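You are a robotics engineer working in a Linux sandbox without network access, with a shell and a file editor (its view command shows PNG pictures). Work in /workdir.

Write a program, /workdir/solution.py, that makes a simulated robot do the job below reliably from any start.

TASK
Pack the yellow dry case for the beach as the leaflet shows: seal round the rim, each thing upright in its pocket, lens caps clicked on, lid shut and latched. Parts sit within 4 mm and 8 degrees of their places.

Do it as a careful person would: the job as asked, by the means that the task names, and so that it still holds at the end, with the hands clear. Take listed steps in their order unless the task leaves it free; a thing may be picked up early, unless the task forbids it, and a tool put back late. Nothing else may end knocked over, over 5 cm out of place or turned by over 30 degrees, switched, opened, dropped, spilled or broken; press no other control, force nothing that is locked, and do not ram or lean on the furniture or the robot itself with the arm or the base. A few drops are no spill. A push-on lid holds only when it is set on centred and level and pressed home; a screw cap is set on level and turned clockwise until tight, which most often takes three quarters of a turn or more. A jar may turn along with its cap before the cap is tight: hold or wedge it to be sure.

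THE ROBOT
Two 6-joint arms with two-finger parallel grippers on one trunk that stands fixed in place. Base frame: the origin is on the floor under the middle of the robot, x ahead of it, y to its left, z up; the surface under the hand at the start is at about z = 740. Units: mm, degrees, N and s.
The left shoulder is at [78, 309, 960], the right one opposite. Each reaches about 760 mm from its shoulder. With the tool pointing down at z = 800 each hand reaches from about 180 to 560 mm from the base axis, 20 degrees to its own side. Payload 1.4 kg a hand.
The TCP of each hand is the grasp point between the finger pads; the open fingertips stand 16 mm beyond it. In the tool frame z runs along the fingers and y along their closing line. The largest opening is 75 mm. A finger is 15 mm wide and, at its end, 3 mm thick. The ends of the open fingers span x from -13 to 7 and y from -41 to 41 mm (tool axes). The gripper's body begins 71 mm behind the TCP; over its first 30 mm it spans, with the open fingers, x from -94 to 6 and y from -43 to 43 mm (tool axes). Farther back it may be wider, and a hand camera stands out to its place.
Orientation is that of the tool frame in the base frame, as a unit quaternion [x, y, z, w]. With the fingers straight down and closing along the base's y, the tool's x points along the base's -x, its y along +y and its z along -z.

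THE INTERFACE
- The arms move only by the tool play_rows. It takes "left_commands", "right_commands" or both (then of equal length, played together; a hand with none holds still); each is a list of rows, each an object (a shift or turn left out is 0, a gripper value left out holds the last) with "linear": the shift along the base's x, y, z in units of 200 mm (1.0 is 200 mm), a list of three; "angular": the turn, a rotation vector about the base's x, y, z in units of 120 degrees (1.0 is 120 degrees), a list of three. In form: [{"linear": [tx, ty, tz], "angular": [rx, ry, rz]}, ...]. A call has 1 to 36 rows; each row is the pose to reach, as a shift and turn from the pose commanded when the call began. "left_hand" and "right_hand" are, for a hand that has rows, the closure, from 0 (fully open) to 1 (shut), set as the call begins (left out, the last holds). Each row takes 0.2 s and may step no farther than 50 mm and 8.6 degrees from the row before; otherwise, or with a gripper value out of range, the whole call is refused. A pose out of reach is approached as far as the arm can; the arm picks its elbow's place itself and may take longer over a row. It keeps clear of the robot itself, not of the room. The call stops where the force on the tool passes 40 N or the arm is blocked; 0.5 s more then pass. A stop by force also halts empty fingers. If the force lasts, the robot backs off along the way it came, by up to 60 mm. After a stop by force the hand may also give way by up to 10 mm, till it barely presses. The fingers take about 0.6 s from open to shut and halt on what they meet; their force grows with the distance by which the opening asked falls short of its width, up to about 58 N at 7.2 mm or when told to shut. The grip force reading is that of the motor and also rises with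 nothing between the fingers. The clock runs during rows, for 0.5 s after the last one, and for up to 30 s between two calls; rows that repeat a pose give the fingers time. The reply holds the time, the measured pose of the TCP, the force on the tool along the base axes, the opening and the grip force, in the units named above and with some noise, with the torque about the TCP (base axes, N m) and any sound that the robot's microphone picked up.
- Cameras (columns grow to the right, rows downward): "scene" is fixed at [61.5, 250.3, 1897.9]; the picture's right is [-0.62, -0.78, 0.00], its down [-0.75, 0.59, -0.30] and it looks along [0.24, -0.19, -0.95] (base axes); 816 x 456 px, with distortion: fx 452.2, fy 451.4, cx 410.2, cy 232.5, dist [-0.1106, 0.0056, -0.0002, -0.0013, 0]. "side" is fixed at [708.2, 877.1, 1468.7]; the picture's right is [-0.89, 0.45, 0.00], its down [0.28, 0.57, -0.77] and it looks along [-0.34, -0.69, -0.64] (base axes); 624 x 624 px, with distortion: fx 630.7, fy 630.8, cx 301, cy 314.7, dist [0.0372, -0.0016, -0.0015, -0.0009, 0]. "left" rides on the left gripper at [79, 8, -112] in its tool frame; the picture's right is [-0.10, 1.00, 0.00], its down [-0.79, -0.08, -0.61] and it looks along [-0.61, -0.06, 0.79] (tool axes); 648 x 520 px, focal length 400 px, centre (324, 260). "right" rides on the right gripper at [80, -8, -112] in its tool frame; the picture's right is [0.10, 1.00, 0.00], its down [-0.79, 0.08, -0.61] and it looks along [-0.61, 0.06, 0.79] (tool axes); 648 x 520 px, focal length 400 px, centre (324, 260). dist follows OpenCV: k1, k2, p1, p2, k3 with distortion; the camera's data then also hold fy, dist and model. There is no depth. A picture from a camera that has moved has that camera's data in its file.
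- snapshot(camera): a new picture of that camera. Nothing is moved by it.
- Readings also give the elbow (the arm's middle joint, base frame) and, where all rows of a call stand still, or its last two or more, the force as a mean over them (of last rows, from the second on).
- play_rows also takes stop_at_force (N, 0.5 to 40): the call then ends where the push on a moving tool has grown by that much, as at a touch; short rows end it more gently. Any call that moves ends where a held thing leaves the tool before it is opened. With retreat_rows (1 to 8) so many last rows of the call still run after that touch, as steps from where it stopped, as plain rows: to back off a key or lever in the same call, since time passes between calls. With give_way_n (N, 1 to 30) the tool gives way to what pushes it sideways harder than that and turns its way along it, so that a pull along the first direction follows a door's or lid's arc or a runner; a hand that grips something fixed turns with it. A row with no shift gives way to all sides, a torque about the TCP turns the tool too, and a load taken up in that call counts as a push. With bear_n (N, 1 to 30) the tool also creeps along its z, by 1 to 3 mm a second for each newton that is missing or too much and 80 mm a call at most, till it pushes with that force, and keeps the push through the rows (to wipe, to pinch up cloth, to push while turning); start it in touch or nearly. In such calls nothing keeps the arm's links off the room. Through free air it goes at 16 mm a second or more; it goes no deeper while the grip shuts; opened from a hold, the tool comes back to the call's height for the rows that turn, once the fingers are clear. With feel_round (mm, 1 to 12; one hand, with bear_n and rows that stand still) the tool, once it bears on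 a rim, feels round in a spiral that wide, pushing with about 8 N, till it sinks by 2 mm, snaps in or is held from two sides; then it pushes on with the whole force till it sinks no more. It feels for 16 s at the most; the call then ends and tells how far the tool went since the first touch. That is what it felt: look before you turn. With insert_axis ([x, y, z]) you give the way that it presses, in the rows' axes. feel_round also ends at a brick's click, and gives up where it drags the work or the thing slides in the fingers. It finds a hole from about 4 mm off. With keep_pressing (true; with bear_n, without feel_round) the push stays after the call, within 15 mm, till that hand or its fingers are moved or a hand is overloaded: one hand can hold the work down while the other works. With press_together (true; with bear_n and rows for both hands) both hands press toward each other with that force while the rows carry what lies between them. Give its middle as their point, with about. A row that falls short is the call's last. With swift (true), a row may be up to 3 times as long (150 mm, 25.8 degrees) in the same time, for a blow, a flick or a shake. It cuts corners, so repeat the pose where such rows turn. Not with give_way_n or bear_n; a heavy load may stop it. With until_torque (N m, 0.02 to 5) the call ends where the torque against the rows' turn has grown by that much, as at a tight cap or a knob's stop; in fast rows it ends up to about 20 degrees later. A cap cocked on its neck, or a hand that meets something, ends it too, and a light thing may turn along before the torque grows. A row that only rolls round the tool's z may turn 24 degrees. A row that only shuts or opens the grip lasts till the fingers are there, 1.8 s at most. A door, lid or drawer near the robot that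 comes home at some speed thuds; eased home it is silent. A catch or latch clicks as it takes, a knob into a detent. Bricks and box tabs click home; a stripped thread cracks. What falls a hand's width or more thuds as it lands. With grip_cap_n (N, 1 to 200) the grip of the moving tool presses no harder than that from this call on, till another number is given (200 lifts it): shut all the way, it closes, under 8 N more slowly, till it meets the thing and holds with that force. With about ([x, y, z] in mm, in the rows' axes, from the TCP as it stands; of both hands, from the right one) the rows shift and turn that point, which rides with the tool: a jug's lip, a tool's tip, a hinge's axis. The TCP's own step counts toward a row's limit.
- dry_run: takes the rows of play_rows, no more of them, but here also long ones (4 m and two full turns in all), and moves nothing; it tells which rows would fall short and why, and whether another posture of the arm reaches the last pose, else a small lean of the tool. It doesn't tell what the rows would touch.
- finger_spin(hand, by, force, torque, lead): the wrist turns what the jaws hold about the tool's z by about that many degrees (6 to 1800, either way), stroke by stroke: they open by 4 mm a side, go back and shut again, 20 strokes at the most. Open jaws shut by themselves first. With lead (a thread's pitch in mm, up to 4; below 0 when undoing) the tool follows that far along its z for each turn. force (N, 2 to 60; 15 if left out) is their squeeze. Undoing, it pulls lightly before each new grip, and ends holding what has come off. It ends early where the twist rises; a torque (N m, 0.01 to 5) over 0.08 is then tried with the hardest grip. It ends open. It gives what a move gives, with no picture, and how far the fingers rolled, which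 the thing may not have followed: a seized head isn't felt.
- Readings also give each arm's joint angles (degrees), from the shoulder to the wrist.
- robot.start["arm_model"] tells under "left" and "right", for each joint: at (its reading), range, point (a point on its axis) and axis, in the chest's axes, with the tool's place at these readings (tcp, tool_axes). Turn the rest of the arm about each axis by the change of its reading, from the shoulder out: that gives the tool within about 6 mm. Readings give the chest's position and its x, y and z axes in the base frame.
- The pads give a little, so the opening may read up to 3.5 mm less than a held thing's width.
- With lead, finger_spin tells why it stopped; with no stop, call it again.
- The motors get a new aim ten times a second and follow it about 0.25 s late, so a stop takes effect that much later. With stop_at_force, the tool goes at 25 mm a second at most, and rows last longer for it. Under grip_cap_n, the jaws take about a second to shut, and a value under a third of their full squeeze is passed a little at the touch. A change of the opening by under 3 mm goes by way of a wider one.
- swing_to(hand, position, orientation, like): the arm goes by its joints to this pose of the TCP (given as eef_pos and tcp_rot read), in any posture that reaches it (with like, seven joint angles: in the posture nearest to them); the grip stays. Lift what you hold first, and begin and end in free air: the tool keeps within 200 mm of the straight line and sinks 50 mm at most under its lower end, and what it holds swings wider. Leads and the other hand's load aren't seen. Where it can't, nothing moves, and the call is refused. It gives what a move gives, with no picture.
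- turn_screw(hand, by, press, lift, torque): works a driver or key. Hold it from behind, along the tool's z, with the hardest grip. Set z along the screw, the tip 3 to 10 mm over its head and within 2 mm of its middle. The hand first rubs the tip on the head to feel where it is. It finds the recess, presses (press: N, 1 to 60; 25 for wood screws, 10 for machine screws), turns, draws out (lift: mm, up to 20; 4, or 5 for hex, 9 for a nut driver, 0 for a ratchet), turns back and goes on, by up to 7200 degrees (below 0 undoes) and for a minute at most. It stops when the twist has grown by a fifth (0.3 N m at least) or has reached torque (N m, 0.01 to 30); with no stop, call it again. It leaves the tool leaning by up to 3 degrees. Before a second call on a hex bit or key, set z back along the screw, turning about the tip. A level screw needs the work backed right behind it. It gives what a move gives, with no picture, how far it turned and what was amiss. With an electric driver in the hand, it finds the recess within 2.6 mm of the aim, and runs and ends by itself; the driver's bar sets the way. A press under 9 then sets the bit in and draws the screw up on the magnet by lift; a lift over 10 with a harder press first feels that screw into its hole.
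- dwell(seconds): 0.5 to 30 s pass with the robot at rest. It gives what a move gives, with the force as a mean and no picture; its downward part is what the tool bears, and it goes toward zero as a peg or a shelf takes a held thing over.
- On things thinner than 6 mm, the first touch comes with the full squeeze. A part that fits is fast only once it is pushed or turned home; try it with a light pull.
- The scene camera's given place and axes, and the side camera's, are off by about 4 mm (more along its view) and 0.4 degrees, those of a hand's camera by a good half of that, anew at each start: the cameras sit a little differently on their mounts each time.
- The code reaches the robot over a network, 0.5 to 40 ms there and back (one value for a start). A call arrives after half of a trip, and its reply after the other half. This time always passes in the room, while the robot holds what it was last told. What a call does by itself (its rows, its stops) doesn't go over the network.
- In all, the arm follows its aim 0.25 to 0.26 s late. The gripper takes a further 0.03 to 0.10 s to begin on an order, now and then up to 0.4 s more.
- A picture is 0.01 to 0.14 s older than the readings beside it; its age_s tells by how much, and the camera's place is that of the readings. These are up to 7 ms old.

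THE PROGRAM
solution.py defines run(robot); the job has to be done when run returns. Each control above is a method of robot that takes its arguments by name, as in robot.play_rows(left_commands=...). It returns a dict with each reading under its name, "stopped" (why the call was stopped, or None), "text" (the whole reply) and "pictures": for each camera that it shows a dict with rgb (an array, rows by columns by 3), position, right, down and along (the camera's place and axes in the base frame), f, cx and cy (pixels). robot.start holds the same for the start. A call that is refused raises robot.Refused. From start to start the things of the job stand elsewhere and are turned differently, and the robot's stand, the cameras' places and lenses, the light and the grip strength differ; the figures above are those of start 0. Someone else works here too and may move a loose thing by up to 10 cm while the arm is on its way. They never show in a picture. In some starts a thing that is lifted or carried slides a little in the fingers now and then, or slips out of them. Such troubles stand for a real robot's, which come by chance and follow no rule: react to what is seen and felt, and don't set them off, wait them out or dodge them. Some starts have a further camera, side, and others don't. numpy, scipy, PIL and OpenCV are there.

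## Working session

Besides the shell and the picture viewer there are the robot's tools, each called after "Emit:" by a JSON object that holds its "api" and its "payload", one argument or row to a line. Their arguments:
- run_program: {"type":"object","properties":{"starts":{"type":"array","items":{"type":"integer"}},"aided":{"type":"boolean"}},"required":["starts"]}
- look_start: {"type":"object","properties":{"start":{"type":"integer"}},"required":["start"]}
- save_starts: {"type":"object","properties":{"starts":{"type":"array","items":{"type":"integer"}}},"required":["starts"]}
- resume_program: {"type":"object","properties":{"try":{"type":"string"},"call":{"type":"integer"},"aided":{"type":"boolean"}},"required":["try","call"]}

Start 0 reads:
t: 0.0
left_eef_pos: [277.3, 437.1, 1010.4]
left_tcp_rot: [-0.001, 1.0, 0.004, 0.0]
left_wrist_force: [0.2, 0.1, 0.0]
left_torque: [0.04, -0.01, 0.03]
left_grip_width: 75.0
left_grip_force: 0.0
left_joint angles: [-27.4, 5.2, 0.0, 92.3, 82.3, 90.4, -27.3]
left_elbow: [99.0, 320.2, 1223.0]
right_eef_pos: [284.3, -175.2, 994.4]
right_tcp_rot: [-0.002, 1.0, 0.003, 0.0]
right_wrist_force: [-0.4, -1.3, -0.3]
right_torque: [-0.01, 0.02, 0.02]
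right_grip_width: 75.0
right_grip_force: 0.0
right_joint angles: [24.8, 5.1, 0.0, 96.0, 78.8, 89.7, 24.7]
right_elbow: [99.1, -282.0, 1222.9]
chest position: [-0.1, -0.0, 960.1]
chest axes: [[1.0, 0.0, 0.0], [0.0, 1.0, 0.0], [0.0, 0.0, 1.0]]
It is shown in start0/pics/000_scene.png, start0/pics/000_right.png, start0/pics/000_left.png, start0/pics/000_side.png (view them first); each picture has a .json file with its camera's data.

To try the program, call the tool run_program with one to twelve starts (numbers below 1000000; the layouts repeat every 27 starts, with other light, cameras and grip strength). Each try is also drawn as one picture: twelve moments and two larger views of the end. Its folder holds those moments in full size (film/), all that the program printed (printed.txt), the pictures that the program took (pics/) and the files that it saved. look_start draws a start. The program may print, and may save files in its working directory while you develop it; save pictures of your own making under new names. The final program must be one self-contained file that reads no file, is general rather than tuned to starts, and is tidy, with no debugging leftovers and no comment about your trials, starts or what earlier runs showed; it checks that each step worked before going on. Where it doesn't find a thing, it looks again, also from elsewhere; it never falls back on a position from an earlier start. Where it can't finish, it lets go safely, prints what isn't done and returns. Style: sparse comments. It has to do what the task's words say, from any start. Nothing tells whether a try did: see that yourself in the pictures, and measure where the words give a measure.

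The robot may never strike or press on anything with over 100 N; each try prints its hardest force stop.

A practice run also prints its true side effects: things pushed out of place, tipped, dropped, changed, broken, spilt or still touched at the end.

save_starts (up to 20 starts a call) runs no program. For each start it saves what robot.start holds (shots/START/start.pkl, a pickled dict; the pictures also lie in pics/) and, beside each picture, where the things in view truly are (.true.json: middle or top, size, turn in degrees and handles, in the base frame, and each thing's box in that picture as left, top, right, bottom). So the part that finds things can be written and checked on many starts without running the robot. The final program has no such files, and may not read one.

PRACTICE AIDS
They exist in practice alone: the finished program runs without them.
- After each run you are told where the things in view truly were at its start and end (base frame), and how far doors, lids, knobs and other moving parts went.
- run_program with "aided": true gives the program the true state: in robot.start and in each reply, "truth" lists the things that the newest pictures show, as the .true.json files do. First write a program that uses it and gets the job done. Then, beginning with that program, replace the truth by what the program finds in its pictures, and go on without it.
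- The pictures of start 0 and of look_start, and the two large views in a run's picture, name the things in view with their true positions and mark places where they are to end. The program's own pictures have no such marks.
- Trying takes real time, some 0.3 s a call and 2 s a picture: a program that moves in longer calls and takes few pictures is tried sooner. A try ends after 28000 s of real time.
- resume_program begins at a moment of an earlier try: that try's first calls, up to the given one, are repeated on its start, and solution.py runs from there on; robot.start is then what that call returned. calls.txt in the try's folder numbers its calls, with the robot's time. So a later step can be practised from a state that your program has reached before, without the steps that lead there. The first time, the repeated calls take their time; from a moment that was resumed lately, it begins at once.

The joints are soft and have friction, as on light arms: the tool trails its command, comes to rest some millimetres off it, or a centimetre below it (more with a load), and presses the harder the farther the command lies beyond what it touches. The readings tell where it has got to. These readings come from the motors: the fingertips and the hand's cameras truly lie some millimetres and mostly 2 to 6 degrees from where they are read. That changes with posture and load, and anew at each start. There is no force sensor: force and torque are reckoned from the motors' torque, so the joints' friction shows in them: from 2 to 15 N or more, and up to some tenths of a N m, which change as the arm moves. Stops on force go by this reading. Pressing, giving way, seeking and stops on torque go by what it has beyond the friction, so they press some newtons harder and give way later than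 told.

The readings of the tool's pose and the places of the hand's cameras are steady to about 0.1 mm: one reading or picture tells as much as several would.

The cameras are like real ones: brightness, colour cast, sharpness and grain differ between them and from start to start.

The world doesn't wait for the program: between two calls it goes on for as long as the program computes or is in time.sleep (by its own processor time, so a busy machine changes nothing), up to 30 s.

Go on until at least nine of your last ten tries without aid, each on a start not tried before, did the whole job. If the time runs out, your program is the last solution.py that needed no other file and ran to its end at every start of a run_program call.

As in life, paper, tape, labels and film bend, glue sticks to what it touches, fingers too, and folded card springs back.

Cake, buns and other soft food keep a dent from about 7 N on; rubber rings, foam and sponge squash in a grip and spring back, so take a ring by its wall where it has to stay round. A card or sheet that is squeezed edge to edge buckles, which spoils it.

```bash
cd /workdir; ls -laR . | head -50; cat start0/pics/*.json; nproc; free -g; python3 -c "import cv2,scipy,numpy,sys;print(cv2.__version__,scipy.__version__,numpy.__version__,sys.version)"; pip list 2>/dev/null
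```

```text
.:
total 16
drwxr-xr-x  4 agent agent 4096 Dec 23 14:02 .
drwxr-xr-x 22 root  root  4096 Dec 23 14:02 ..
drwxr-xr-x  2 agent agent 4096 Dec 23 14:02 pics
drwxr-xr-x  3 agent agent 4096 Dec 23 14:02 start0

./pics:
total 8
drwxr-xr-x 2 agent agent 4096 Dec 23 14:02 .
drwxr-xr-x 4 agent agent 4096 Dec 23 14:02 ..

./start0:
total 12
drwxr-xr-x 3 agent agent 4096 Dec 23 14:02 .
drwxr-xr-x 4 agent agent 4096 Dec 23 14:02 ..
drwxr-xr-x 2 agent agent 4096 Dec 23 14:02 pics

./start0/pics:
total 1804
drwxr-xr-x 2 agent agent   4096 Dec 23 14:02 .
drwxr-xr-x 3 agent agent   4096 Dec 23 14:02 ..
-rw-r--r-- 1 agent agent    195 Jan  1  1970 000_left.json
-rw-r--r-- 1 agent agent 376457 Jan  1  1970 000_left.png
-rw-r--r-- 1 agent agent    195 Jan  1  1970 000_right.json
-rw-r--r-- 1 agent agent 385983 Jan  1  1970 000_right.png
-rw-r--r-- 1 agent agent    276 Jan  1  1970 000_scene.json
-rw-r--r-- 1 agent agent 472466 Jan  1  1970 000_scene.png
-rw-r--r-- 1 agent agent    275 Jan  1  1970 000_side.json
-rw-r--r-- 1 agent agent 578166 Jan  1  1970 000_side.png
{"position": [197.9, 443.5, 1121.8], "right": [0.095, 0.9954, 0.0089], "down": [0.7877, -0.0806, 0.6108], "along": [0.6087, -0.051, -0.7917], "f": 400.5, "cx": 324.0, "cy": 260.0, "age_s": 0.022}{"position": [204.7, -183.9, 1106.6], "right": [-0.1007, 0.9949, 0.006], "down": [0.7869, 0.076, 0.6123], "along": [0.6087, 0.0664, -0.7906], "f": 400.5, "cx": 324.0, "cy": 260.0, "age_s": 0.019}{"position": [61.5, 250.3, 1897.9], "right": [-0.6199, -0.7847, 0.0], "down": [-0.7476, 0.5906, -0.3037], "along": [0.2383, -0.1883, -0.9528], "f": 452.2, "cx": 410.2, "cy": 232.5, "fy": 451.4, "dist": [-0.1106, 0.0056, -0.0002, -0.0013, 0], "model": "radial", "age_s": 0.039}{"position": [708.2, 877.1, 1468.7], "right": [-0.8943,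 0.4474, 0.0], "down": [0.285, 0.5697, -0.7708], "along": [-0.3449, -0.6894, -0.6371], "f": 630.7, "cx": 301.0, "cy": 314.7, "fy": 630.8, "dist": [0.0372, -0.0016, -0.0015, -0.0009, 0], "model": "radial", "age_s": 0.044}2
               total        used        free      shared  buff/cache   available
Mem:               3           0           3           0           0           3
Swap:              0           0           0
4.12.0 1.16.1 2.3.5 3.13.15 (main, Aug  5 2026, 12:25:43) [GCC 15.3.0]
```

View /workdir/start0/pics/000_scene.png

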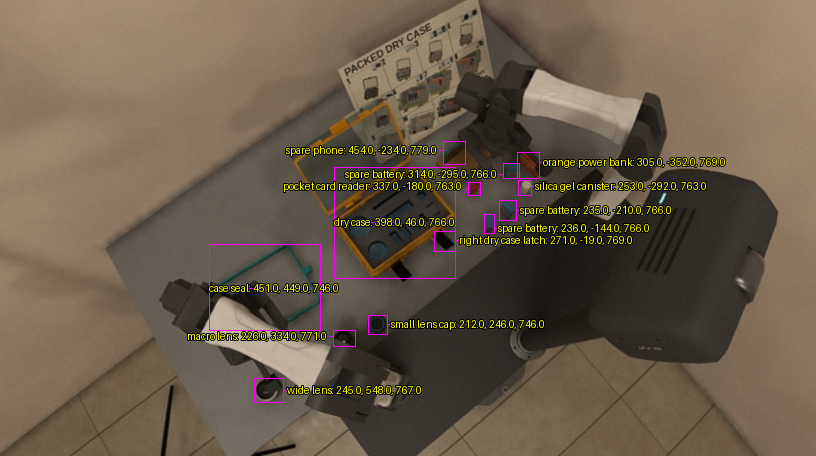

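View /workdir/start0/pics/000_right.png

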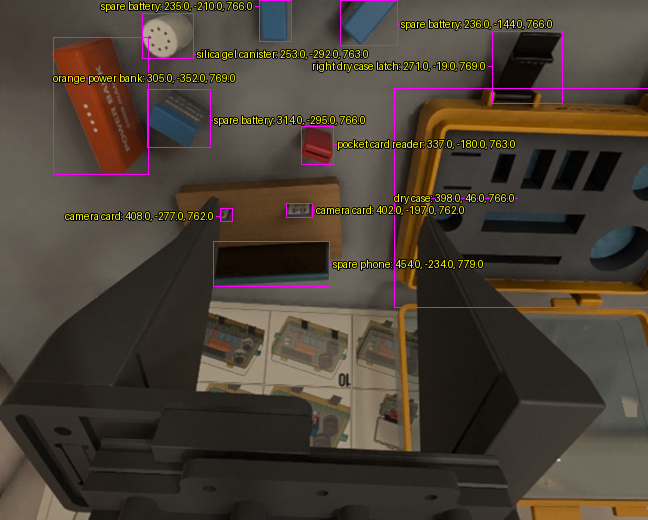

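View /workdir/start0/pics/000_left.png

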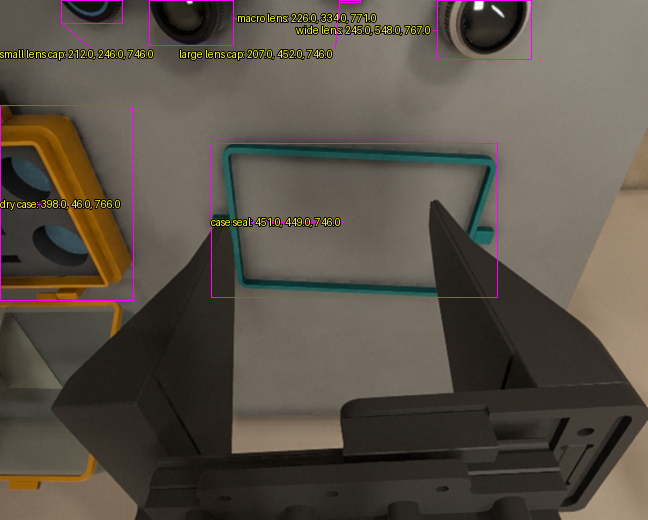

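View /workdir/start0/pics/000_side.png

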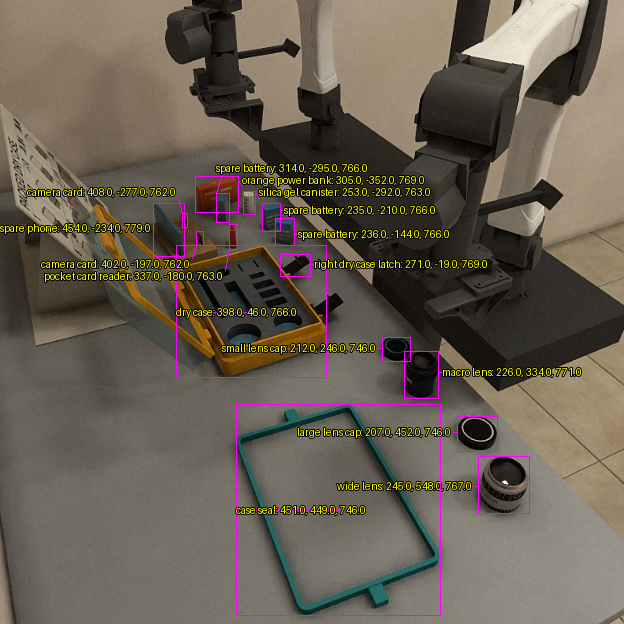

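Emit:
{"api": "save_starts", "payload": {
  "starts": [0,1,2,3,4,5,6,7,8,9,10,11,12,13,14,15,16,17,18,19]
}}

```text
shots/0: start.pkl, pics/000_scene.true.json, pics/000_right.true.json, pics/000_left.true.json, pics/000_side.true.json
shots/1: start.pkl, pics/000_scene.true.json, pics/000_right.true.json, pics/000_left.true.json, pics/000_side.true.json
shots/2: start.pkl, pics/000_scene.true.json, pics/000_right.true.json, pics/000_left.true.json, pics/000_side.true.json
shots/3: start.pkl, pics/000_scene.true.json, pics/000_right.true.json, pics/000_left.true.json, pics/000_side.true.json
shots/4: start.pkl, pics/000_scene.true.json, pics/000_right.true.json, pics/000_left.true.json, pics/000_side.true.json
shots/5: start.pkl, pics/000_scene.true.json, pics/000_right.true.json, pics/000_left.true.json, pics/000_side.true.json
shots/6: start.pkl, pics/000_scene.true.json, pics/000_right.true.json, pics/000_left.true.json, pics/000_side.true.json
shots/7: start.pkl, pics/000_scene.true.json, pics/000_right.true.json, pics/000_left.true.json, pics/000_side.true.json
shots/8: start.pkl, pics/000_scene.true.json, pics/000_right.true.json, pics/000_left.true.json, pics/000_side.true.json
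shots/9: start.pkl, pics/000_scene.true.json, pics/000_right.true.json, pics/000_left.true.json, pics/000_side.true.json
shots/10: start.pkl, pics/000_scene.true.json, pics/000_right.true.json, pics/000_left.true.json, pics/000_side.true.json
shots/11: start.pkl, pics/000_scene.true.json, pics/000_right.true.json, pics/000_left.true.json, pics/000_side.true.json
shots/12: start.pkl, pics/000_scene.true.json, pics/000_right.true.json, pics/000_left.true.json, pics/000_side.true.json
shots/13: start.pkl, pics/000_scene.true.json, pics/000_right.true.json, pics/000_left.true.json, pics/000_side.true.json
shots/14: start.pkl, pics/000_scene.true.json, pics/000_right.true.json, pics/000_left.true.json, pics/000_side.true.json
shots/15: start.pkl, pics/000_scene.true.json, pics/000_right.true.json, pics/000_left.true.json, pics/000_side.true.json
shots/16: start.pkl, pics/000_scene.true.json, pics/000_right.true.json, pics/000_left.true.json, pics/000_side.true.json
shots/17: start.pkl, pics/000_scene.true.json, pics/000_right.true.json, pics/000_left.true.json, pics/000_side.true.json
shots/18: start.pkl, pics/000_scene.true.json, pics/000_right.true.json, pics/000_left.true.json, pics/000_side.true.json
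shots/19: start.pkl, pics/000_scene.true.json, pics/000_right.true.json, pics/000_left.true.json, pics/000_side.true.json
```

Emit:
{"api": "save_starts", "payload": {
  "starts": [20,21,22,23,24,25,26]
}}

```text
shots/20: start.pkl, pics/000_scene.true.json, pics/000_right.true.json, pics/000_left.true.json, pics/000_side.true.json
shots/21: start.pkl, pics/000_scene.true.json, pics/000_right.true.json, pics/000_left.true.json, pics/000_side.true.json
shots/22: start.pkl, pics/000_scene.true.json, pics/000_right.true.json, pics/000_left.true.json, pics/000_side.true.json
shots/23: start.pkl, pics/000_scene.true.json, pics/000_right.true.json, pics/000_left.true.json, pics/000_side.true.json
shots/24: start.pkl, pics/000_scene.true.json, pics/000_right.true.json, pics/000_left.true.json, pics/000_side.true.json
shots/25: start.pkl, pics/000_scene.true.json, pics/000_right.true.json, pics/000_left.true.json, pics/000_side.true.json
shots/26: start.pkl, pics/000_scene.true.json, pics/000_right.true.json, pics/000_left.true.json, pics/000_side.true.json
```

```bash
cd /workdir; ls shots/0 shots/0/pics; cat shots/0/pics/000_side.true.json; echo; python3 -c "
import pickle
s=pickle.load(open('shots/0/start.pkl','rb'))
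for k,v in s.items():
    if k=='pictures':
        for c,p in v.items(): print(c,{a:(b if a!='rgb' else b.shape) for a,b in p.items()})
    else: print(k,v)
"
```

```text
shots/0:
pics
start.pkl

shots/0/pics:
000_left.json
000_left.png
000_left.true.json
000_right.json
000_right.png
000_right.true.json
000_scene.json
000_scene.png
000_scene.true.json
000_side.json
000_side.png
000_side.true.json
{"time_s": 0.0, "things": [{"name": "dry case", "centre": [398.0, 46.0, 766.0], "size": [274.0, 211.0, 53.0], "yaw": -91.0, "tilt": 0, "foot_top_z": [740.0, 792.0], "box": [176, 245, 326, 377]}, {"name": "wide lens", "centre": [245.0, 548.0, 767.0], "size": [55.0, 55.0, 54.0], "yaw": 92.0, "tilt": 0, "foot_top_z": [740.0, 794.0], "box": [478, 456, 529, 513]}, {"name": "macro lens", "centre": [226.0, 334.0, 771.0], "size": [47.0, 47.0, 62.0], "yaw": 72.0, "tilt": 0, "foot_top_z": [740.0, 802.0], "box": [404, 351, 438, 398]}, {"name": "spare phone", "centre": [454.0, -234.0, 779.0], "size": [132.0, 9.0, 66.0], "yaw": -86.0, "tilt": 0, "foot_top_z": [746.0, 812.0], "box": [153, 203, 184, 256]}, {"name": "camera card", "centre": [402.0, -197.0, 762.0], "size": [24.0, 2.0, 32.0], "yaw": -86.0, "tilt": 0, "foot_top_z": [746.0, 778.0], "box": [196, 231, 203, 245]}, {"name": "camera card", "centre": [408.0, -277.0, 762.0], "size": [24.0, 2.0, 32.0], "yaw": -86.0, "tilt": 0, "foot_top_z": [746.0, 778.0], "box": [182, 213, 187, 227]}, {"name": "orange power bank", "centre": [305.0, -352.0, 769.0], "size": [94.0, 21.0, 58.0], "yaw": -176.0, "tilt": 0, "foot_top_z": [740.0, 798.0], "box": [195, 176, 238, 212]}, {"name": "spare battery", "centre": [236.0, -144.0, 766.0], "size": [18.0, 36.0, 52.0], "yaw": -131.0, "tilt": 0, "foot_top_z": [740.0, 792.0], "box": [275, 218, 294, 245]}, {"name":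 "spare battery", "centre": [314.0, -295.0, 766.0], "size": [18.0, 36.0, 52.0], "yaw": -33.0, "tilt": 0, "foot_top_z": [740.0, 792.0], "box": [216, 193, 229, 222]}, {"name": "spare battery", "centre": [235.0, -210.0, 766.0], "size": [18.0, 36.0, 52.0], "yaw": -91.0, "tilt": 0, "foot_top_z": [740.0, 792.0], "box": [262, 203, 280, 231]}, {"name": "pocket card reader", "centre": [337.0, -180.0, 763.0], "size": [13.0, 26.0, 46.0], "yaw": -18.0, "tilt": 0, "foot_top_z": [740.0, 786.0], "box": [229, 224, 237, 249]}, {"name": "silica gel canister", "centre": [253.0, -292.0, 763.0], "size": [24.0, 24.0, 47.0], "yaw": 80.0, "tilt": 0, "foot_top_z": [740.0, 787.0], "box": [243, 191, 255, 214]}, {"name": "case seal", "centre": [451.0, 449.0, 746.0], "size": [314.0, 186.0, 12.0], "yaw": -96.0, "tilt": 0, "foot_top_z": [740.0, 752.0], "box": [236, 404, 440, 615]}, {"name": "large lens cap", "centre": [207.0, 452.0, 746.0], "size": [55.0, 55.0, 13.0], "yaw": -17.0, "tilt": 0, "foot_top_z": [740.0, 753.0], "box": [457, 416, 497, 451]}, {"name": "small lens cap", "centre": [212.0, 246.0, 746.0], "size": [47.0, 47.0, 13.0], "yaw": 169.0, "tilt": 0, "foot_top_z": [740.0, 753.0], "box": [382, 337, 410, 361]}, {"name": "right dry case latch", "centre": [271.0, -19.0, 769.0], "handles": [[253.0, -19.0, 777.0]], "moves": "turns", "axis": [-0.02, -1.0, 0.0], "pivot": [296.0, -20.0, 762.0], "now": 65.0, "shut_open": [0.0, 65.0], "box": [280, 254, 310, 276]}]}
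stopped None
text t: 0.0
left_eef_pos: [277.3, 437.1, 1010.4]
left_tcp_rot: [-0.001, 1.0, 0.004, 0.0]
left_wrist_force: [0.2, 0.1, 0.0]
left_torque: [0.04, -0.01, 0.03]
left_grip_width: 75.0
left_grip_force: 0.0
left_joint angles: [-27.4, 5.2, 0.0, 92.3, 82.3, 90.4, -27.3]
left_elbow: [99.0, 320.2, 1223.0]
right_eef_pos: [284.3, -175.2, 994.4]
right_tcp_rot: [-0.002, 1.0, 0.003, 0.0]
right_wrist_force: [-0.4, -1.3, -0.3]
right_torque: [-0.01, 0.02, 0.02]
right_grip_width: 75.0
right_grip_force: 0.0
right_joint angles: [24.8, 5.1, 0.0, 96.0, 78.8, 89.7, 24.7]
right_elbow: [99.1, -282.0, 1222.9]
chest position: [-0.1, -0.0, 960.1]
chest axes: [[1.0, 0.0, 0.0], [0.0, 1.0, 0.0], [0.0, 0.0, 1.0]]
t 0.0
left_eef_pos [277.3, 437.1, 1010.4]
left_tcp_rot [-0.001, 1.0, 0.004, 0.0]
left_wrist_force [0.2, 0.1, 0.0]
left_torque [0.04, -0.01, 0.03]
left_grip_width 75.0
left_grip_force 0.0
left_joint angles [-27.4, 5.2, 0.0, 92.3, 82.3, 90.4, -27.3]
left_elbow [99.0, 320.2, 1223.0]
right_eef_pos [284.3, -175.2, 994.4]
right_tcp_rot [-0.002, 1.0, 0.003, 0.0]
right_wrist_force [-0.4, -1.3, -0.3]
right_torque [-0.01, 0.02, 0.02]
right_grip_width 75.0
right_grip_force 0.0
right_joint angles [24.8, 5.1, 0.0, 96.0, 78.8, 89.7, 24.7]
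right_elbow [99.1, -282.0, 1222.9]
chest position [-0.1, -0.0, 960.1]
chest axes [[1.0, 0.0, 0.0], [0.0, 1.0, 0.0], [0.0, 0.0, 1.0]]
scene {'position': array([  61.5,  250.3, 1897.9]), 'right': array([-0.6199, -0.7847,  0.    ]), 'down': array([-0.7476,  0.5906, -0.3037]), 'along': array([ 0.2383, -0.1883, -0.9528]), 'f': 452.2, 'cx': 410.2, 'cy': 232.5, 'fy': 451.4, 'dist': array([-0.1106,  0.0056, -0.0002, -0.0013,  0.    ]), 'model': 'radial', 'age_s': 0.039, 'rgb': (456, 816, 3)}
right {'position': array([ 204.7, -183.9, 1106.6]), 'right': array([-0.1007,  0.9949,  0.006 ]), 'down': array([0.7869, 0.076 , 0.6123]), 'along': array([ 0.6087,  0.0664, -0.7906]), 'f': 400.5, 'cx': 324.0, 'cy': 260.0, 'age_s': 0.019, 'rgb': (520, 648, 3)}
left {'position': array([ 197.9,  443.5, 1121.8]), 'right': array([0.095 , 0.9954, 0.0089]), 'down': array([ 0.7877, -0.0806,  0.6108]), 'along': array([ 0.6087, -0.051 , -0.7917]), 'f': 400.5, 'cx': 324.0, 'cy': 260.0, 'age_s': 0.022, 'rgb': (520, 648, 3)}
side {'position': array([ 708.2,  877.1, 1468.7]), 'right': array([-0.8943,  0.4474,  0.    ]), 'down': array([ 0.285 ,  0.5697, -0.7708]), 'along': array([-0.3449, -0.6894, -0.6371]), 'f': 630.7, 'cx': 301.0, 'cy': 314.7, 'fy': 630.8, 'dist': array([ 0.0372, -0.0016, -0.0015, -0.0009,  0.    ]), 'model': 'radial', 'age_s': 0.044, 'rgb': (624, 624, 3)}
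arm_model {'left': {'at': [-27.4, 5.15, 0.0, 92.31, 82.33, 90.43, -27.28], 'range': [[-148.0, 173.0], [-88.0, 118.0], [0.0, 0.0], [2.0, 175.0], [-88.0, 88.0], [2.0, 178.0], [-118.0, 118.0]], 'point': [[60.0, 300.0, -40.9], [77.8, 309.2, 0.0], [77.8, 309.2, 0.0], [98.8, 320.1, 262.9], [321.4, 435.5, 290.6], [356.7, 453.8, 216.8], [321.6, 435.9, 181.3]], 'axis': [[0.0, 0.0, -1.0], [-0.4602, 0.8878, 0.0], [0.0, 0.0, 0.0], [-0.4602, 0.8878, 0.0], [-0.4602, 0.8878, 0.0], [0.8878, 0.4602, 0.0037], [0.0002, -0.0084, 1.0]], 'slides': [False, False, False, False, False, False, False], 'tcp': [277.6, 436.9, 50.3], 'tool_axes': [[-1.0, -0.002, 0.0001], [-0.002, 1.0, 0.0084], [-0.0002, 0.0084, -1.0]]}, 'right': {'at': [24.84, 5.07, 0.0, 96.04, 78.75, 89.73, 24.67], 'range': [[-148.0, 173.0], [-88.0, 118.0], [0.0, 0.0], [2.0, 175.0], [-88.0, 88.0], [2.0, 178.0], [-118.0, 118.0]], 'point': [[60.0, -300.0, -40.9], [78.1, -291.6, 0.0], [78.1, -291.6, 0.0], [99.3, -281.8, 263.0], [328.0, -175.9, 274.6], [364.0, -159.3, 200.7], [328.2, -175.7, 165.4]], 'axis': [[0.0, 0.0, 1.0], [-0.42, 0.9075, 0.0], [0.0, 0.0, 0.0], [-0.42, 0.9075, 0.0], [-0.42, 0.9075, 0.0], [-0.9075, -0.42, -0.0024], [0.0002, 0.0053, -1.0]], 'slides': [False, False, False, False, False, False, False], 'tcp': [284.2, -175.1, 34.3], 'tool_axes': [[-1.0, -0.0029, -0.0002], [-0.0029, 1.0, 0.0053], [0.0002, 0.0053, -1.0]]}}
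```

```bash
cd /workdir; cat > lsd.py <<'E'
import json,glob,sys,pickle
def truth(s):
    T={}
    for f in glob.glob(f'shots/{s}/pics/*.true.json'):
        for t in json.load(open(f))['things']:
            T[(t['name'],tuple(t['centre']))]=t
    return sorted(T.values(),key=lambda t:t['name'])
if __name__=='__main__':
    sizes=set()
    for s in range(27):
        st=pickle.load(open(f'shots/{s}/start.pkl','rb'))
        T=truth(s)
        ab=lambda n:''.join(w[:2] for w in n.split())
        print(s,list(st['pictures'])[3:],' '.join(f"{ab(t['name'])}({t['centre'][0]:.0f},{t['centre'][1]:.0f},{t.get('yaw',0):.0f})" for t in T if 'latch' not in t['name']))
        for t in T: sizes.add((t['name'],tuple(t.get('size',[])),tuple(t.get('foot_top_z',[]))))
    for z in sorted(sizes): print(z)
E
python3 lsd.py
```

```text
0 ['side'] caca(402,-197,-86) caca(408,-277,-86) case(451,449,-96) drca(398,46,-91) laleca(207,452,-17) male(226,334,72) orpoba(305,-352,-176) pocare(337,-180,-18) sigeca(253,-292,80) smleca(212,246,169) spba(236,-144,-131) spba(314,-295,-33) spba(235,-210,-91) spph(454,-234,-86) wile(245,548,92)
1 ['side'] caca(552,-215,-87) caca(556,-295,-87) case(657,388,-159) drca(517,50,-90) laleca(422,619,-66) male(386,308,-125) orpoba(533,-126,-180) pocare(342,-255,-151) sigeca(479,-221,0) smleca(369,222,103) spba(395,-397,116) spba(341,-105,61) spba(736,-115,-14) spph(604,-253,-87) wile(369,388,-86)
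2 ['side'] caca(526,-185,-94) caca(520,-265,-94) case(687,349,-1) drca(467,100,-90) laleca(442,419,-90) male(609,536,83) orpoba(390,-133,-49) pocare(529,-108,-130) sigeca(308,-136,105) smleca(360,558,71) spba(358,-385,20) spba(644,-166,104) spba(345,-212,-91) spph(573,-228,-94) wile(402,665,-75)
3 ['side'] caca(519,-88,-109) caca(493,-163,-109) case(588,638,-52) drca(557,212,-44) laleca(342,540,-13) male(348,440,-178) orpoba(395,-224,3) pocare(283,270,-45) sigeca(404,-133,-100) smleca(328,357,-47) spba(407,-47,21) spba(342,-284,-133) spba(547,-13,110) spph(553,-142,-109) wile(330,779,-23)
4 ['side'] caca(510,-129,-87) caca(514,-209,-87) case(694,514,43) drca(493,154,-93) laleca(453,550,46) male(316,413,95) orpoba(388,-56,-76) pocare(417,-216,128) sigeca(451,-108,151) smleca(398,347,-106) spba(320,23,-143) spba(524,-27,-124) spba(588,-32,-139) spph(562,-166,-87) wile(343,633,171)
5 ['side'] caca(568,-112,-111) caca(540,-187,-111) case(571,443,33) drca(468,100,-90) laleca(307,633,161) male(340,532,90) orpoba(475,-132,-83) pocare(298,-180,179) sigeca(438,-273,-104) smleca(302,-2,-17) spba(336,-274,-139) spba(285,158,92) spba(526,-341,-147) spph(601,-167,-111) wile(309,238,27)
6 ['side'] caca(484,-193,-65) caca(518,-266,-65) case(589,412,-17) drca(442,109,-94) laleca(296,452,124) male(297,331,109) orpoba(247,27,-67) pocare(457,-369,14) sigeca(335,-327,-103) smleca(236,248,-74) spba(299,-119,-174) spba(241,-236,-15) spba(361,-80,55) spph(547,-208,-65) wile(267,645,23)
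7 ['side'] caca(508,-220,-105) caca(487,-298,-105) case(640,503,-30) drca(520,103,-104) laleca(408,519,-91) male(332,335,11) orpoba(363,-104,-21) pocare(492,-95,59) sigeca(373,-185,-21) smleca(298,190,167) spba(375,-304,54) spba(327,-406,107) spba(640,-134,0) spph(546,-272,-105) wile(321,609,27)
8 ['side'] caca(466,-189,-93) caca(462,-269,-93) case(484,395,0) drca(435,107,-90) laleca(269,470,-100) male(273,244,-6) orpoba(315,-202,-151) pocare(429,-348,-82) sigeca(407,-250,173) smleca(430,564,42) spba(590,-91,41) spba(295,4,15) spba(307,-74,20) spph(514,-232,-93) wile(249,626,145)
9 ['side'] caca(564,-64,-63) caca(600,-135,-63) case(694,556,-73) drca(542,171,-82) laleca(478,489,-127) male(436,391,102) orpoba(438,-319,124) pocare(375,-145,124) sigeca(424,-35,-55) smleca(391,529,160) spba(375,24,110) spba(383,-210,22) spba(516,-227,168) spph(627,-77,-63) wile(403,689,-151)
10 ['side'] caca(525,-311,-82) caca(536,-390,-82) case(693,285,-176) drca(517,3,-85) laleca(341,13,-95) male(306,365,155) orpoba(336,-378,-161) pocare(458,-230,-127) sigeca(352,-236,-105) smleca(412,243,2) spba(355,-173,169) spba(404,-278,63) spba(408,-216,-51) spph(580,-344,-82) wile(443,529,8)
11 ['side'] caca(469,-222,-92) caca(466,-302,-92) case(513,393,32) drca(405,26,-9) laleca(281,397,-97) male(269,320,26) orpoba(324,-407,-39) pocare(361,-249,171) sigeca(578,-345,-134) smleca(250,240,83) spba(354,-177,102) spba(299,-262,66) spba(259,-313,-51) spph(517,-264,-92) wile(273,537,113)
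12 ['side'] caca(612,-105,-86) caca(618,-185,-86) case(678,436,-109) drca(510,104,-90) laleca(346,298,160) male(426,388,-23) orpoba(542,-336,-23) pocare(379,-122,-91) sigeca(403,-312,32) smleca(432,310,69) spba(352,126,68) spba(535,-160,-38) spba(483,-99,-60) spph(665,-141,-86) wile(456,539,27)
13 ['side'] caca(449,-330,-80) caca(463,-409,-80) case(572,350,48) drca(414,-35,-76) laleca(337,230,-99) male(224,24,153) orpoba(361,-453,57) pocare(226,-130,-145) sigeca(242,-299,-147) smleca(263,310,-65) spba(273,-236,88) spba(337,-242,-98) spba(334,-377,-85) spph(505,-361,-80) wile(266,447,62)
14 ['side'] caca(381,-223,-85) caca(388,-303,-85) case(543,430,174) drca(390,49,-91) laleca(385,267,119) male(197,82,81) orpoba(278,-167,-11) pocare(209,-429,12) sigeca(507,-307,-92) smleca(242,352,-35) spba(273,-358,20) spba(214,-94,39) spba(389,-410,-138) spph(434,-258,-85) wile(363,601,63)
15 ['side'] caca(514,-218,-101) caca(499,-297,-101) case(590,368,-8) drca(386,-11,-92) laleca(296,296,-98) male(475,190,-28) orpoba(551,-451,-161) pocare(252,-215,51) sigeca(415,-204,-41) smleca(285,191,73) spba(280,-401,-90) spba(357,-344,93) spba(320,-205,-69) spph(555,-267,-101) wile(315,393,-90)
16 ['side'] caca(620,-166,-99) caca(608,-245,-99) case(601,437,-91) drca(522,114,-88) laleca(427,638,9) male(413,421,69) orpoba(445,-259,168) pocare(636,-362,-125) sigeca(350,-6,115) smleca(357,294,23) spba(366,-332,-33) spba(367,-168,123) spba(543,-124,161) spph(664,-213,-99) wile(336,538,-62)
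17 ['side'] caca(516,-89,-87) caca(520,-168,-87) case(597,590,81) drca(417,200,-90) laleca(408,652,113) male(339,387,136) orpoba(403,-19,106) pocare(444,-198,-86) sigeca(332,-22,141) smleca(225,248,-145) spba(501,22,72) spba(267,-204,44) spba(375,-170,-82) spph(568,-126,-87) wile(276,629,102)
18 ['side'] caca(487,-224,-71) caca(513,-299,-71) case(512,324,92) drca(466,29,-2) drcali(473,208,0) laleca(289,560,-110) male(289,199,-40) orpoba(408,-271,-67) pocare(256,-482,-4) sigeca(383,-426,125) smleca(225,115,-80) spba(309,-405,-88) spba(244,-258,-111) spba(276,-75,-148) spph(548,-245,-71) wile(283,358,-41)
19 ['side'] caca(474,-62,-93) case(542,554,16) drca(454,207,-59) laleca(232,433,-88) male(243,617,-176) orpoba(358,-143,-136) pocare(262,42,-26) sigeca(184,70,-7) smleca(248,237,166) spba(312,-67,-179) spba(191,1,-148) spba(249,108,-79) spph(522,-105,-93) wile(163,731,173)
20 ['side'] caca(381,-216,-81) caca(393,-295,-81) case(552,433,75) drca(359,47,-86) laleca(198,384,-89) male(243,311,-80) orpoba(279,-246,8) pocare(204,-92,-139) sigeca(256,-340,13) smleca(325,284,91) spba(323,-481,-21) spba(558,-64,63) spba(198,40,64) spph(436,-248,-81) wile(234,509,-60)
21 ['side'] caca(544,-300,-71) caca(569,-376,-71) case(708,346,-105) drca(493,3,-94) laleca(334,227,-53) male(329,122,-63) orpoba(411,-282,-12) pocare(399,-193,65) sigeca(327,-158,-130) smleca(486,244,116) spba(442,-490,-86) spba(546,-181,-25) spba(394,-377,55) spph(604,-322,-71) wile(411,486,101)
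22 ['side'] caca(475,-113,-120) caca(434,-182,-120) case(536,557,91) drca(433,168,-96) laleca(313,576,-112) male(236,440,-153) orpoba(281,-240,154) pocare(264,-26,-160) sigeca(367,-19,-79) smleca(246,96,55) spba(283,-83,-167) spba(259,-152,-81) spba(599,-191,-11) spph(498,-173,-120) wile(340,443,91)
23 ['side'] caca(551,-146,-88) caca(555,-226,-88) case(607,540,37) drca(523,171,-88) laleca(358,435,16) male(342,245,-167) orpoba(367,13,71) pocare(479,-248,37) sigeca(435,-111,90) smleca(354,340,-125) spba(406,-159,165) spba(348,-175,-23) spba(559,-58,-96) spph(603,-184,-88) wile(376,642,-85)
24 ['side'] caca(514,-180,-90) caca(514,-260,-90) case(619,469,-102) drca(506,125,-85) laleca(398,355,-179) male(444,549,115) orpoba(342,-204,-139) pocare(359,-294,179) sigeca(550,-89,112) smleca(327,223,-108) spba(294,-367,4) spba(453,-66,119) spba(457,-263,4) spph(564,-220,-90) wile(420,452,116)
25 ['side'] caca(482,-145,-89) caca(483,-225,-89) case(564,504,-78) drca(511,111,-86) laleca(382,502,135) male(368,407,40) orpoba(381,-265,-6) pocare(617,-385,17) sigeca(333,70,16) smleca(322,304,-33) spba(374,-109,22) spba(274,-34,90) spba(618,-70,175) spph(532,-184,-89) wile(318,604,-165)
26 ['side'] caca(609,-193,-93) caca(605,-273,-93) case(678,404,153) drca(488,43,-89) laleca(438,384,88) male(678,194,-24) orpoba(529,-241,-100) pocare(321,-244,-16) sigeca(352,-402,-56) smleca(428,256,59) spba(471,-366,108) spba(453,-293,-171) spba(343,146,-26) spph(657,-236,-93) wile(392,480,-178)
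('camera card', (24.0, 2.0, 32.0), (746.0, 778.0))
('case seal', (314.0, 186.0, 12.0), (740.0, 752.0))
('dry case', (274.0, 211.0, 53.0), (740.0, 792.0))
('dry case lid', (), ())
('large lens cap', (55.0, 55.0, 13.0), (740.0, 753.0))
('left dry case latch', (), ())
('macro lens', (47.0, 47.0, 62.0), (740.0, 802.0))
('orange power bank', (94.0, 21.0, 58.0), (740.0, 798.0))
('pocket card reader', (13.0, 26.0, 46.0), (740.0, 786.0))
('right dry case latch', (), ())
('silica gel canister', (24.0, 24.0, 47.0), (740.0, 787.0))
('small lens cap', (47.0, 47.0, 13.0), (740.0, 753.0))
('spare battery', (18.0, 36.0, 52.0), (740.0, 792.0))
('spare phone', (132.0, 9.0, 66.0), (746.0, 812.0))
('wide lens', (55.0, 55.0, 54.0), (740.0, 794.0))
```

```bash
cd /workdir; cat > m.py <<'E'
import cv2,numpy as np,pickle
ims=[]
for s in [1,2,3,11,18,19]:
    st=pickle.load(open(f'shots/{s}/start.pkl','rb'))
    im=st['pictures']['scene']['rgb'][:,:,::-1].copy()
    print(s,im.shape,st['pictures']['scene']['position'],st['chest position'],st['left_eef_pos'],st['right_eef_pos'],st['pictures']['side']['position'],st['arm_model']['left']['point'][0])
    cv2.putText(im,str(s),(10,30),0,1,(0,255,0),2)
    ims.append(im)
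cv2.imwrite('pics/m.png',np.vstack([np.hstack(ims[i:i+2]) for i in (0,2,4)]))
for s in range(27):
    st=pickle.load(open(f'shots/{s}/start.pkl','rb'))
    print(s,st['pictures']['scene']['position'],st['pictures']['scene']['along'],st['pictures']['scene']['f'],st['pictures']['left']['f'],st['pictures']['left']['rgb'].shape,st['chest position'],st['left_eef_pos'],st['right_eef_pos'])
E
python3 m.py; grep -h -o '{"name": "dry case lid[^}]*}' shots/*/pics/*.true.json | head -3;  grep -h -o '{"name": "[a-z]* dry case latch[^}]*}' shots/1/pics/*.true.json | head -3
```

```text
1 (456, 816, 3) [ 761.8 -239.3 2313.2] [-0.1, 0.0, 959.9] [318.5, 99.9, 969.4] [258.8, -460.4, 990.5] [ -23.6  929.5 1251. ] [60.0, 300.0, -40.9]
2 (456, 816, 3) [ 724.2  111.9 1968.9] [0.1, -0.2, 960.1] [263.7, 461.4, 968.9] [260.2, -464.5, 968.7] [ 235.3 -461.2 1798.1] [60.0, 300.0, -40.9]
3 (456, 816, 3) [ 145.5   38.4 1968.2] [-0.1, 0.1, 960.1] [361.7, 292.6, 970.0] [289.5, -416.0, 969.5] [ 723.6  938.1 1720. ] [60.0, 300.0, -40.9]
11 (456, 816, 3) [  50.7   83.  1972.6] [-0.0, -0.0, 960.0] [290.2, 413.0, 968.9] [302.7, -252.1, 970.5] [ 704.3  581.  1791.3] [60.0, 300.0, -40.9]
18 (456, 816, 3) [ 159.7  -46.6 1934.2] [-0.0, 0.0, 960.0] [254.7, 100.4, 1026.5] [248.3, -477.3, 969.4] [  -8.1  860.  1456.2] [60.0, 300.0, -40.9]
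19 (456, 816, 3) [ 650.8  315.4 1962.4] [-0.1, -0.1, 959.9] [300.1, 257.5, 970.2] [273.0, -3.1, 970.8] [ -28.8   21.1 1916.4] [60.0, 300.0, -40.9]
0 [  61.5  250.3 1897.9] [ 0.2383 -0.1883 -0.9528] 452.2 400.5 (520, 648, 3) [-0.1, -0.0, 960.1] [277.3, 437.1, 1010.4] [284.3, -175.2, 994.4]
1 [ 761.8 -239.3 2313.2] [-0.1369  0.1357 -0.9812] 507.5 400.5 (520, 648, 3) [-0.1, 0.0, 959.9] [318.5, 99.9, 969.4] [258.8, -460.4, 990.5]
2 [ 724.2  111.9 1968.9] [-0.2367 -0.0461 -0.9705] 472.4 400.5 (520, 648, 3) [0.1, -0.2, 960.1] [263.7, 461.4, 968.9] [260.2, -464.5, 968.7]
3 [ 145.5   38.4 1968.2] [ 0.2304  0.0987 -0.9681] 484.4 400.5 (520, 648, 3) [-0.1, 0.1, 960.1] [361.7, 292.6, 970.0] [289.5, -416.0, 969.5]
4 [ 644.1  184.2 1970.5] [-0.1427 -0.0401 -0.989 ] 471.9 400.5 (520, 648, 3) [-0.1, -0.1, 960.1] [290.2, 164.8, 1026.6] [285.5, -425.1, 1010.8]
5 [ 211.5   52.7 1959.8] [ 0.226  -0.0827 -0.9706] 494.3 400.5 (520, 648, 3) [-0.0, -0.1, 960.1] [259.9, 461.3, 994.3] [259.8, -462.9, 1002.6]
6 [ 208.9   41.9 1935.1] [ 0.1568  0.025  -0.9873] 461.0 400.5 (520, 648, 3) [0.0, -0.0, 960.1] [280.1, 183.5, 1005.4] [323.0, -87.8, 969.5]
7 [  43.1  -89.4 2275.9] [ 0.2682  0.0854 -0.9596] 575.2 400.5 (520, 648, 3) [0.0, 0.2, 960.0] [343.8, 193.9, 969.5] [270.8, -450.7, 968.6]
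8 [ 475.4  165.  2320.3] [-0.1045 -0.0738 -0.9918] 575.2 400.5 (520, 648, 3) [0.2, 0.0, 960.1] [252.5, 466.5, 1010.3] [268.1, -456.7, 968.2]
9 [ 244.1  -27.8 1970.5] [ 0.1655  0.0526 -0.9848] 497.7 400.5 (520, 648, 3) [-0.1, -0.0, 960.1] [336.3, 204.6, 969.8] [274.1, -446.8, 988.0]
10 [ 198.4 -275.1 1923. ] [ 0.2641  0.1317 -0.9555] 535.1 400.5 (520, 648, 3) [0.0, -0.1, 960.0] [289.0, 415.6, 990.3] [223.1, -502.8, 969.1]
11 [  50.7   83.  1972.6] [ 0.3267 -0.1303 -0.9361] 555.3 400.5 (520, 648, 3) [-0.0, -0.0, 960.0] [290.2, 413.0, 968.9] [302.7, -252.1, 970.5]
12 [ 255.4  296.1 1873.8] [ 0.2424 -0.2427 -0.9393] 457.3 400.5 (520, 648, 3) [0.1, 0.0, 959.9] [258.6, 467.5, 970.2] [302.5, -141.5, 1015.4]
13 [ 738.  -127.5 1925.3] [-0.2768  0.0578 -0.9592] 543.6 400.5 (520, 648, 3) [-0.1, 0.0, 960.0] [271.9, 33.7, 969.4] [273.9, -284.0, 1020.6]
14 [ 715.3   12.9 2274. ] [-0.2497  0.0324 -0.9678] 575.2 400.5 (520, 648, 3) [0.1, -0.1, 959.8] [265.3, 67.7, 969.2] [334.4, -208.7, 969.3]
15 [ 775.6   45.9 1870.6] [-0.3006 -0.119  -0.9463] 449.5 400.5 (520, 648, 3) [0.0, -0.1, 960.2] [288.7, 417.1, 967.2] [326.1, -221.8, 989.6]
16 [ 659.   236.6 1961.8] [-0.1752 -0.197  -0.9646] 434.4 400.5 (520, 648, 3) [-0.0, 0.0, 959.9] [298.0, 150.5, 969.5] [264.9, -459.8, 968.1]
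17 [  16.4 -114.4 2253.2] [ 0.2522  0.145  -0.9567] 575.2 400.5 (520, 648, 3) [0.1, 0.1, 960.2] [314.9, 239.1, 1006.1] [293.5, -410.9, 966.0]
18 [ 159.7  -46.6 1934.2] [ 0.1621  0.0329 -0.9862] 544.7 400.5 (520, 648, 3) [-0.0, 0.0, 960.0] [254.7, 100.4, 1026.5] [248.3, -477.3, 969.4]
19 [ 650.8  315.4 1962.4] [-0.2253 -0.1279 -0.9658] 482.1 400.5 (520, 648, 3) [-0.1, -0.1, 959.9] [300.1, 257.5, 970.2] [273.0, -3.1, 970.8]
20 [  99.8 -306.9 1893.1] [ 0.242   0.1966 -0.9502] 486.2 400.5 (520, 648, 3) [0.1, 0.2, 960.0] [306.2, 133.5, 969.4] [315.9, -108.6, 969.7]
21 [ 755.1   63.9 1910. ] [-0.2657 -0.086  -0.9602] 455.1 400.5 (520, 648, 3) [0.0, -0.0, 960.0] [321.0, 91.8, 969.5] [224.4, -499.8, 969.2]
22 [  11.7   18.5 1482.4] [ 0.3952  0.1267 -0.9098] 452.0 400.5 (520, 648, 3) [-0.1, 0.1, 960.0] [330.4, 215.1, 969.6] [275.5, -440.0, 994.4]
23 [ 182.7  -82.7 1905.6] [ 0.1994  0.0937 -0.9754] 494.4 400.5 (520, 648, 3) [0.1, 0.2, 960.1] [323.7, 225.6, 1007.9] [289.0, -419.1, 967.3]
24 [ 428.9  -41.4 2305.6] [-9.000e-04  8.350e-02 -9.965e-01] 504.3 400.5 (520, 648, 3) [-0.0, -0.1, 959.9] [346.2, 191.1, 969.6] [263.0, -462.0, 969.3]
25 [ 525.7   82.7 2001.7] [-0.1226 -0.0938 -0.988 ] 445.9 400.5 (520, 648, 3) [0.1, 0.1, 960.2] [250.0, 473.8, 969.3] [269.1, -447.4, 1013.3]
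26 [  92.   266.7 2261.2] [ 0.2699 -0.2101 -0.9397] 546.5 400.5 (520, 648, 3) [0.2, 0.1, 959.9] [346.3, 190.2, 969.5] [267.8, -452.7, 967.8]
{"name": "dry case lid", "centre": [473.0, 208.0, 859.0], "handles": [[474.0, 243.0, 960.0]], "moves": "turns", "axis": [-1.0, 0.04, 0.0], "pivot": [470.0, 130.0, 788.0], "now": 122.0, "shut_open": [0.0, 122.0], "box": [371, 138, 607, 388]}
{"name": "dry case lid", "centre": [473.0, 208.0, 859.0], "handles": [[474.0, 243.0, 960.0]], "moves": "turns", "axis": [-1.0, 0.04, 0.0], "pivot": [470.0, 130.0, 788.0], "now": 122.0, "shut_open": [0.0, 122.0]}
{"name": "dry case lid", "centre": [473.0, 208.0, 859.0], "handles": [[474.0, 243.0, 960.0]], "moves": "turns", "axis": [-1.0, 0.04, 0.0], "pivot": [470.0, 130.0, 788.0], "now": 122.0, "shut_open": [0.0, 122.0], "box": [270, 71, 372, 213]}
{"name": "left dry case latch", "centre": [392.0, 118.0, 769.0], "handles": [[374.0, 118.0, 777.0]], "moves": "turns", "axis": [0.0, -1.0, 0.0], "pivot": [417.0, 118.0, 762.0], "now": 65.0, "shut_open": [0.0, 65.0], "box": [331, 168, 368, 218]}
{"name": "left dry case latch", "centre": [392.0, 118.0, 769.0], "handles": [[374.0, 118.0, 777.0]], "moves": "turns", "axis": [0.0, -1.0, 0.0], "pivot": [417.0, 118.0, 762.0], "now": 65.0, "shut_open": [0.0, 65.0]}
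{"name": "left dry case latch", "centre": [392.0, 118.0, 769.0], "handles": [[374.0, 118.0, 777.0]], "moves": "turns", "axis": [0.0, -1.0, 0.0], "pivot": [417.0, 118.0, 762.0], "now": 65.0, "shut_open": [0.0, 65.0], "box": [398, 160, 417, 178]}
```

View /workdir/pics/m.png

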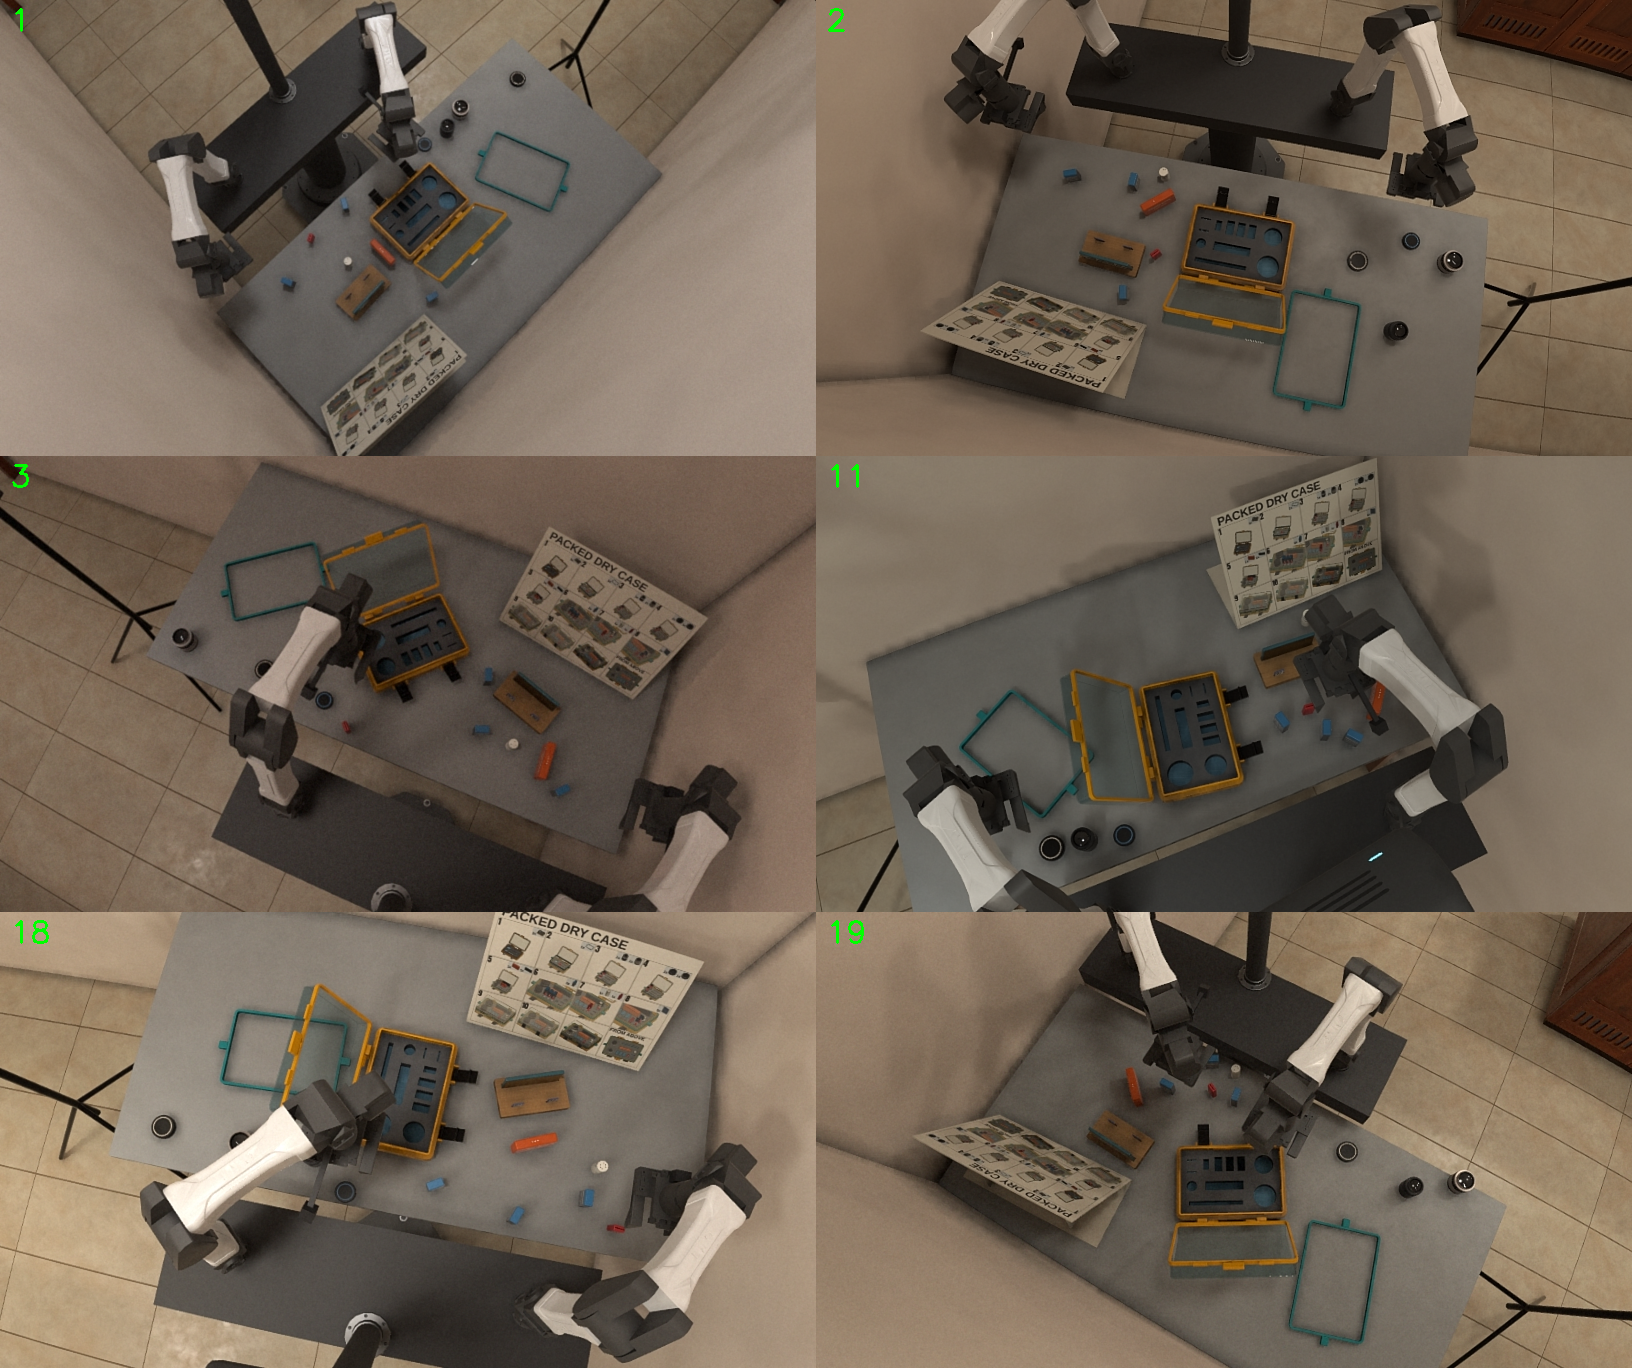

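```bash
cd /workdir; cat > solution.py <<'E'
import numpy as np, cv2, pickle
from scipy.spatial.transform import Rotation as Rot
def run(robot):
    print([m for m in dir(robot) if not m.startswith('_')])
    for t in robot.start.get('truth',[]): print(t)
    R0=Rot.from_quat([0,1,0,0])
    def go(h,p,R):
        try:
            r=robot.swing_to(hand=h,position=list(p),orientation=list(R.as_quat()))
            print(r['text'])
        except robot.Refused as e: print('ref',e)
        r=robot.snapshot(camera=h)
        return r
    r=go('right',[330,-250,1040],Rot.from_euler('y',-35,degrees=True)*R0)
    print(r.keys()); print(r['text'])
    r=go('right',[450,-300,1020],Rot.from_euler('y',-40,degrees=True)*R0)
    r=go('right',[450,-200,1020],Rot.from_euler('y',-40,degrees=True)*R0)
    r=go('right',[480,-330,940],Rot.from_euler('y',-35,degrees=True)*R0)
    r=go('right',[480,-200,940],Rot.from_euler('y',-35,degrees=True)*R0)
E
```

```text
(no output)
```

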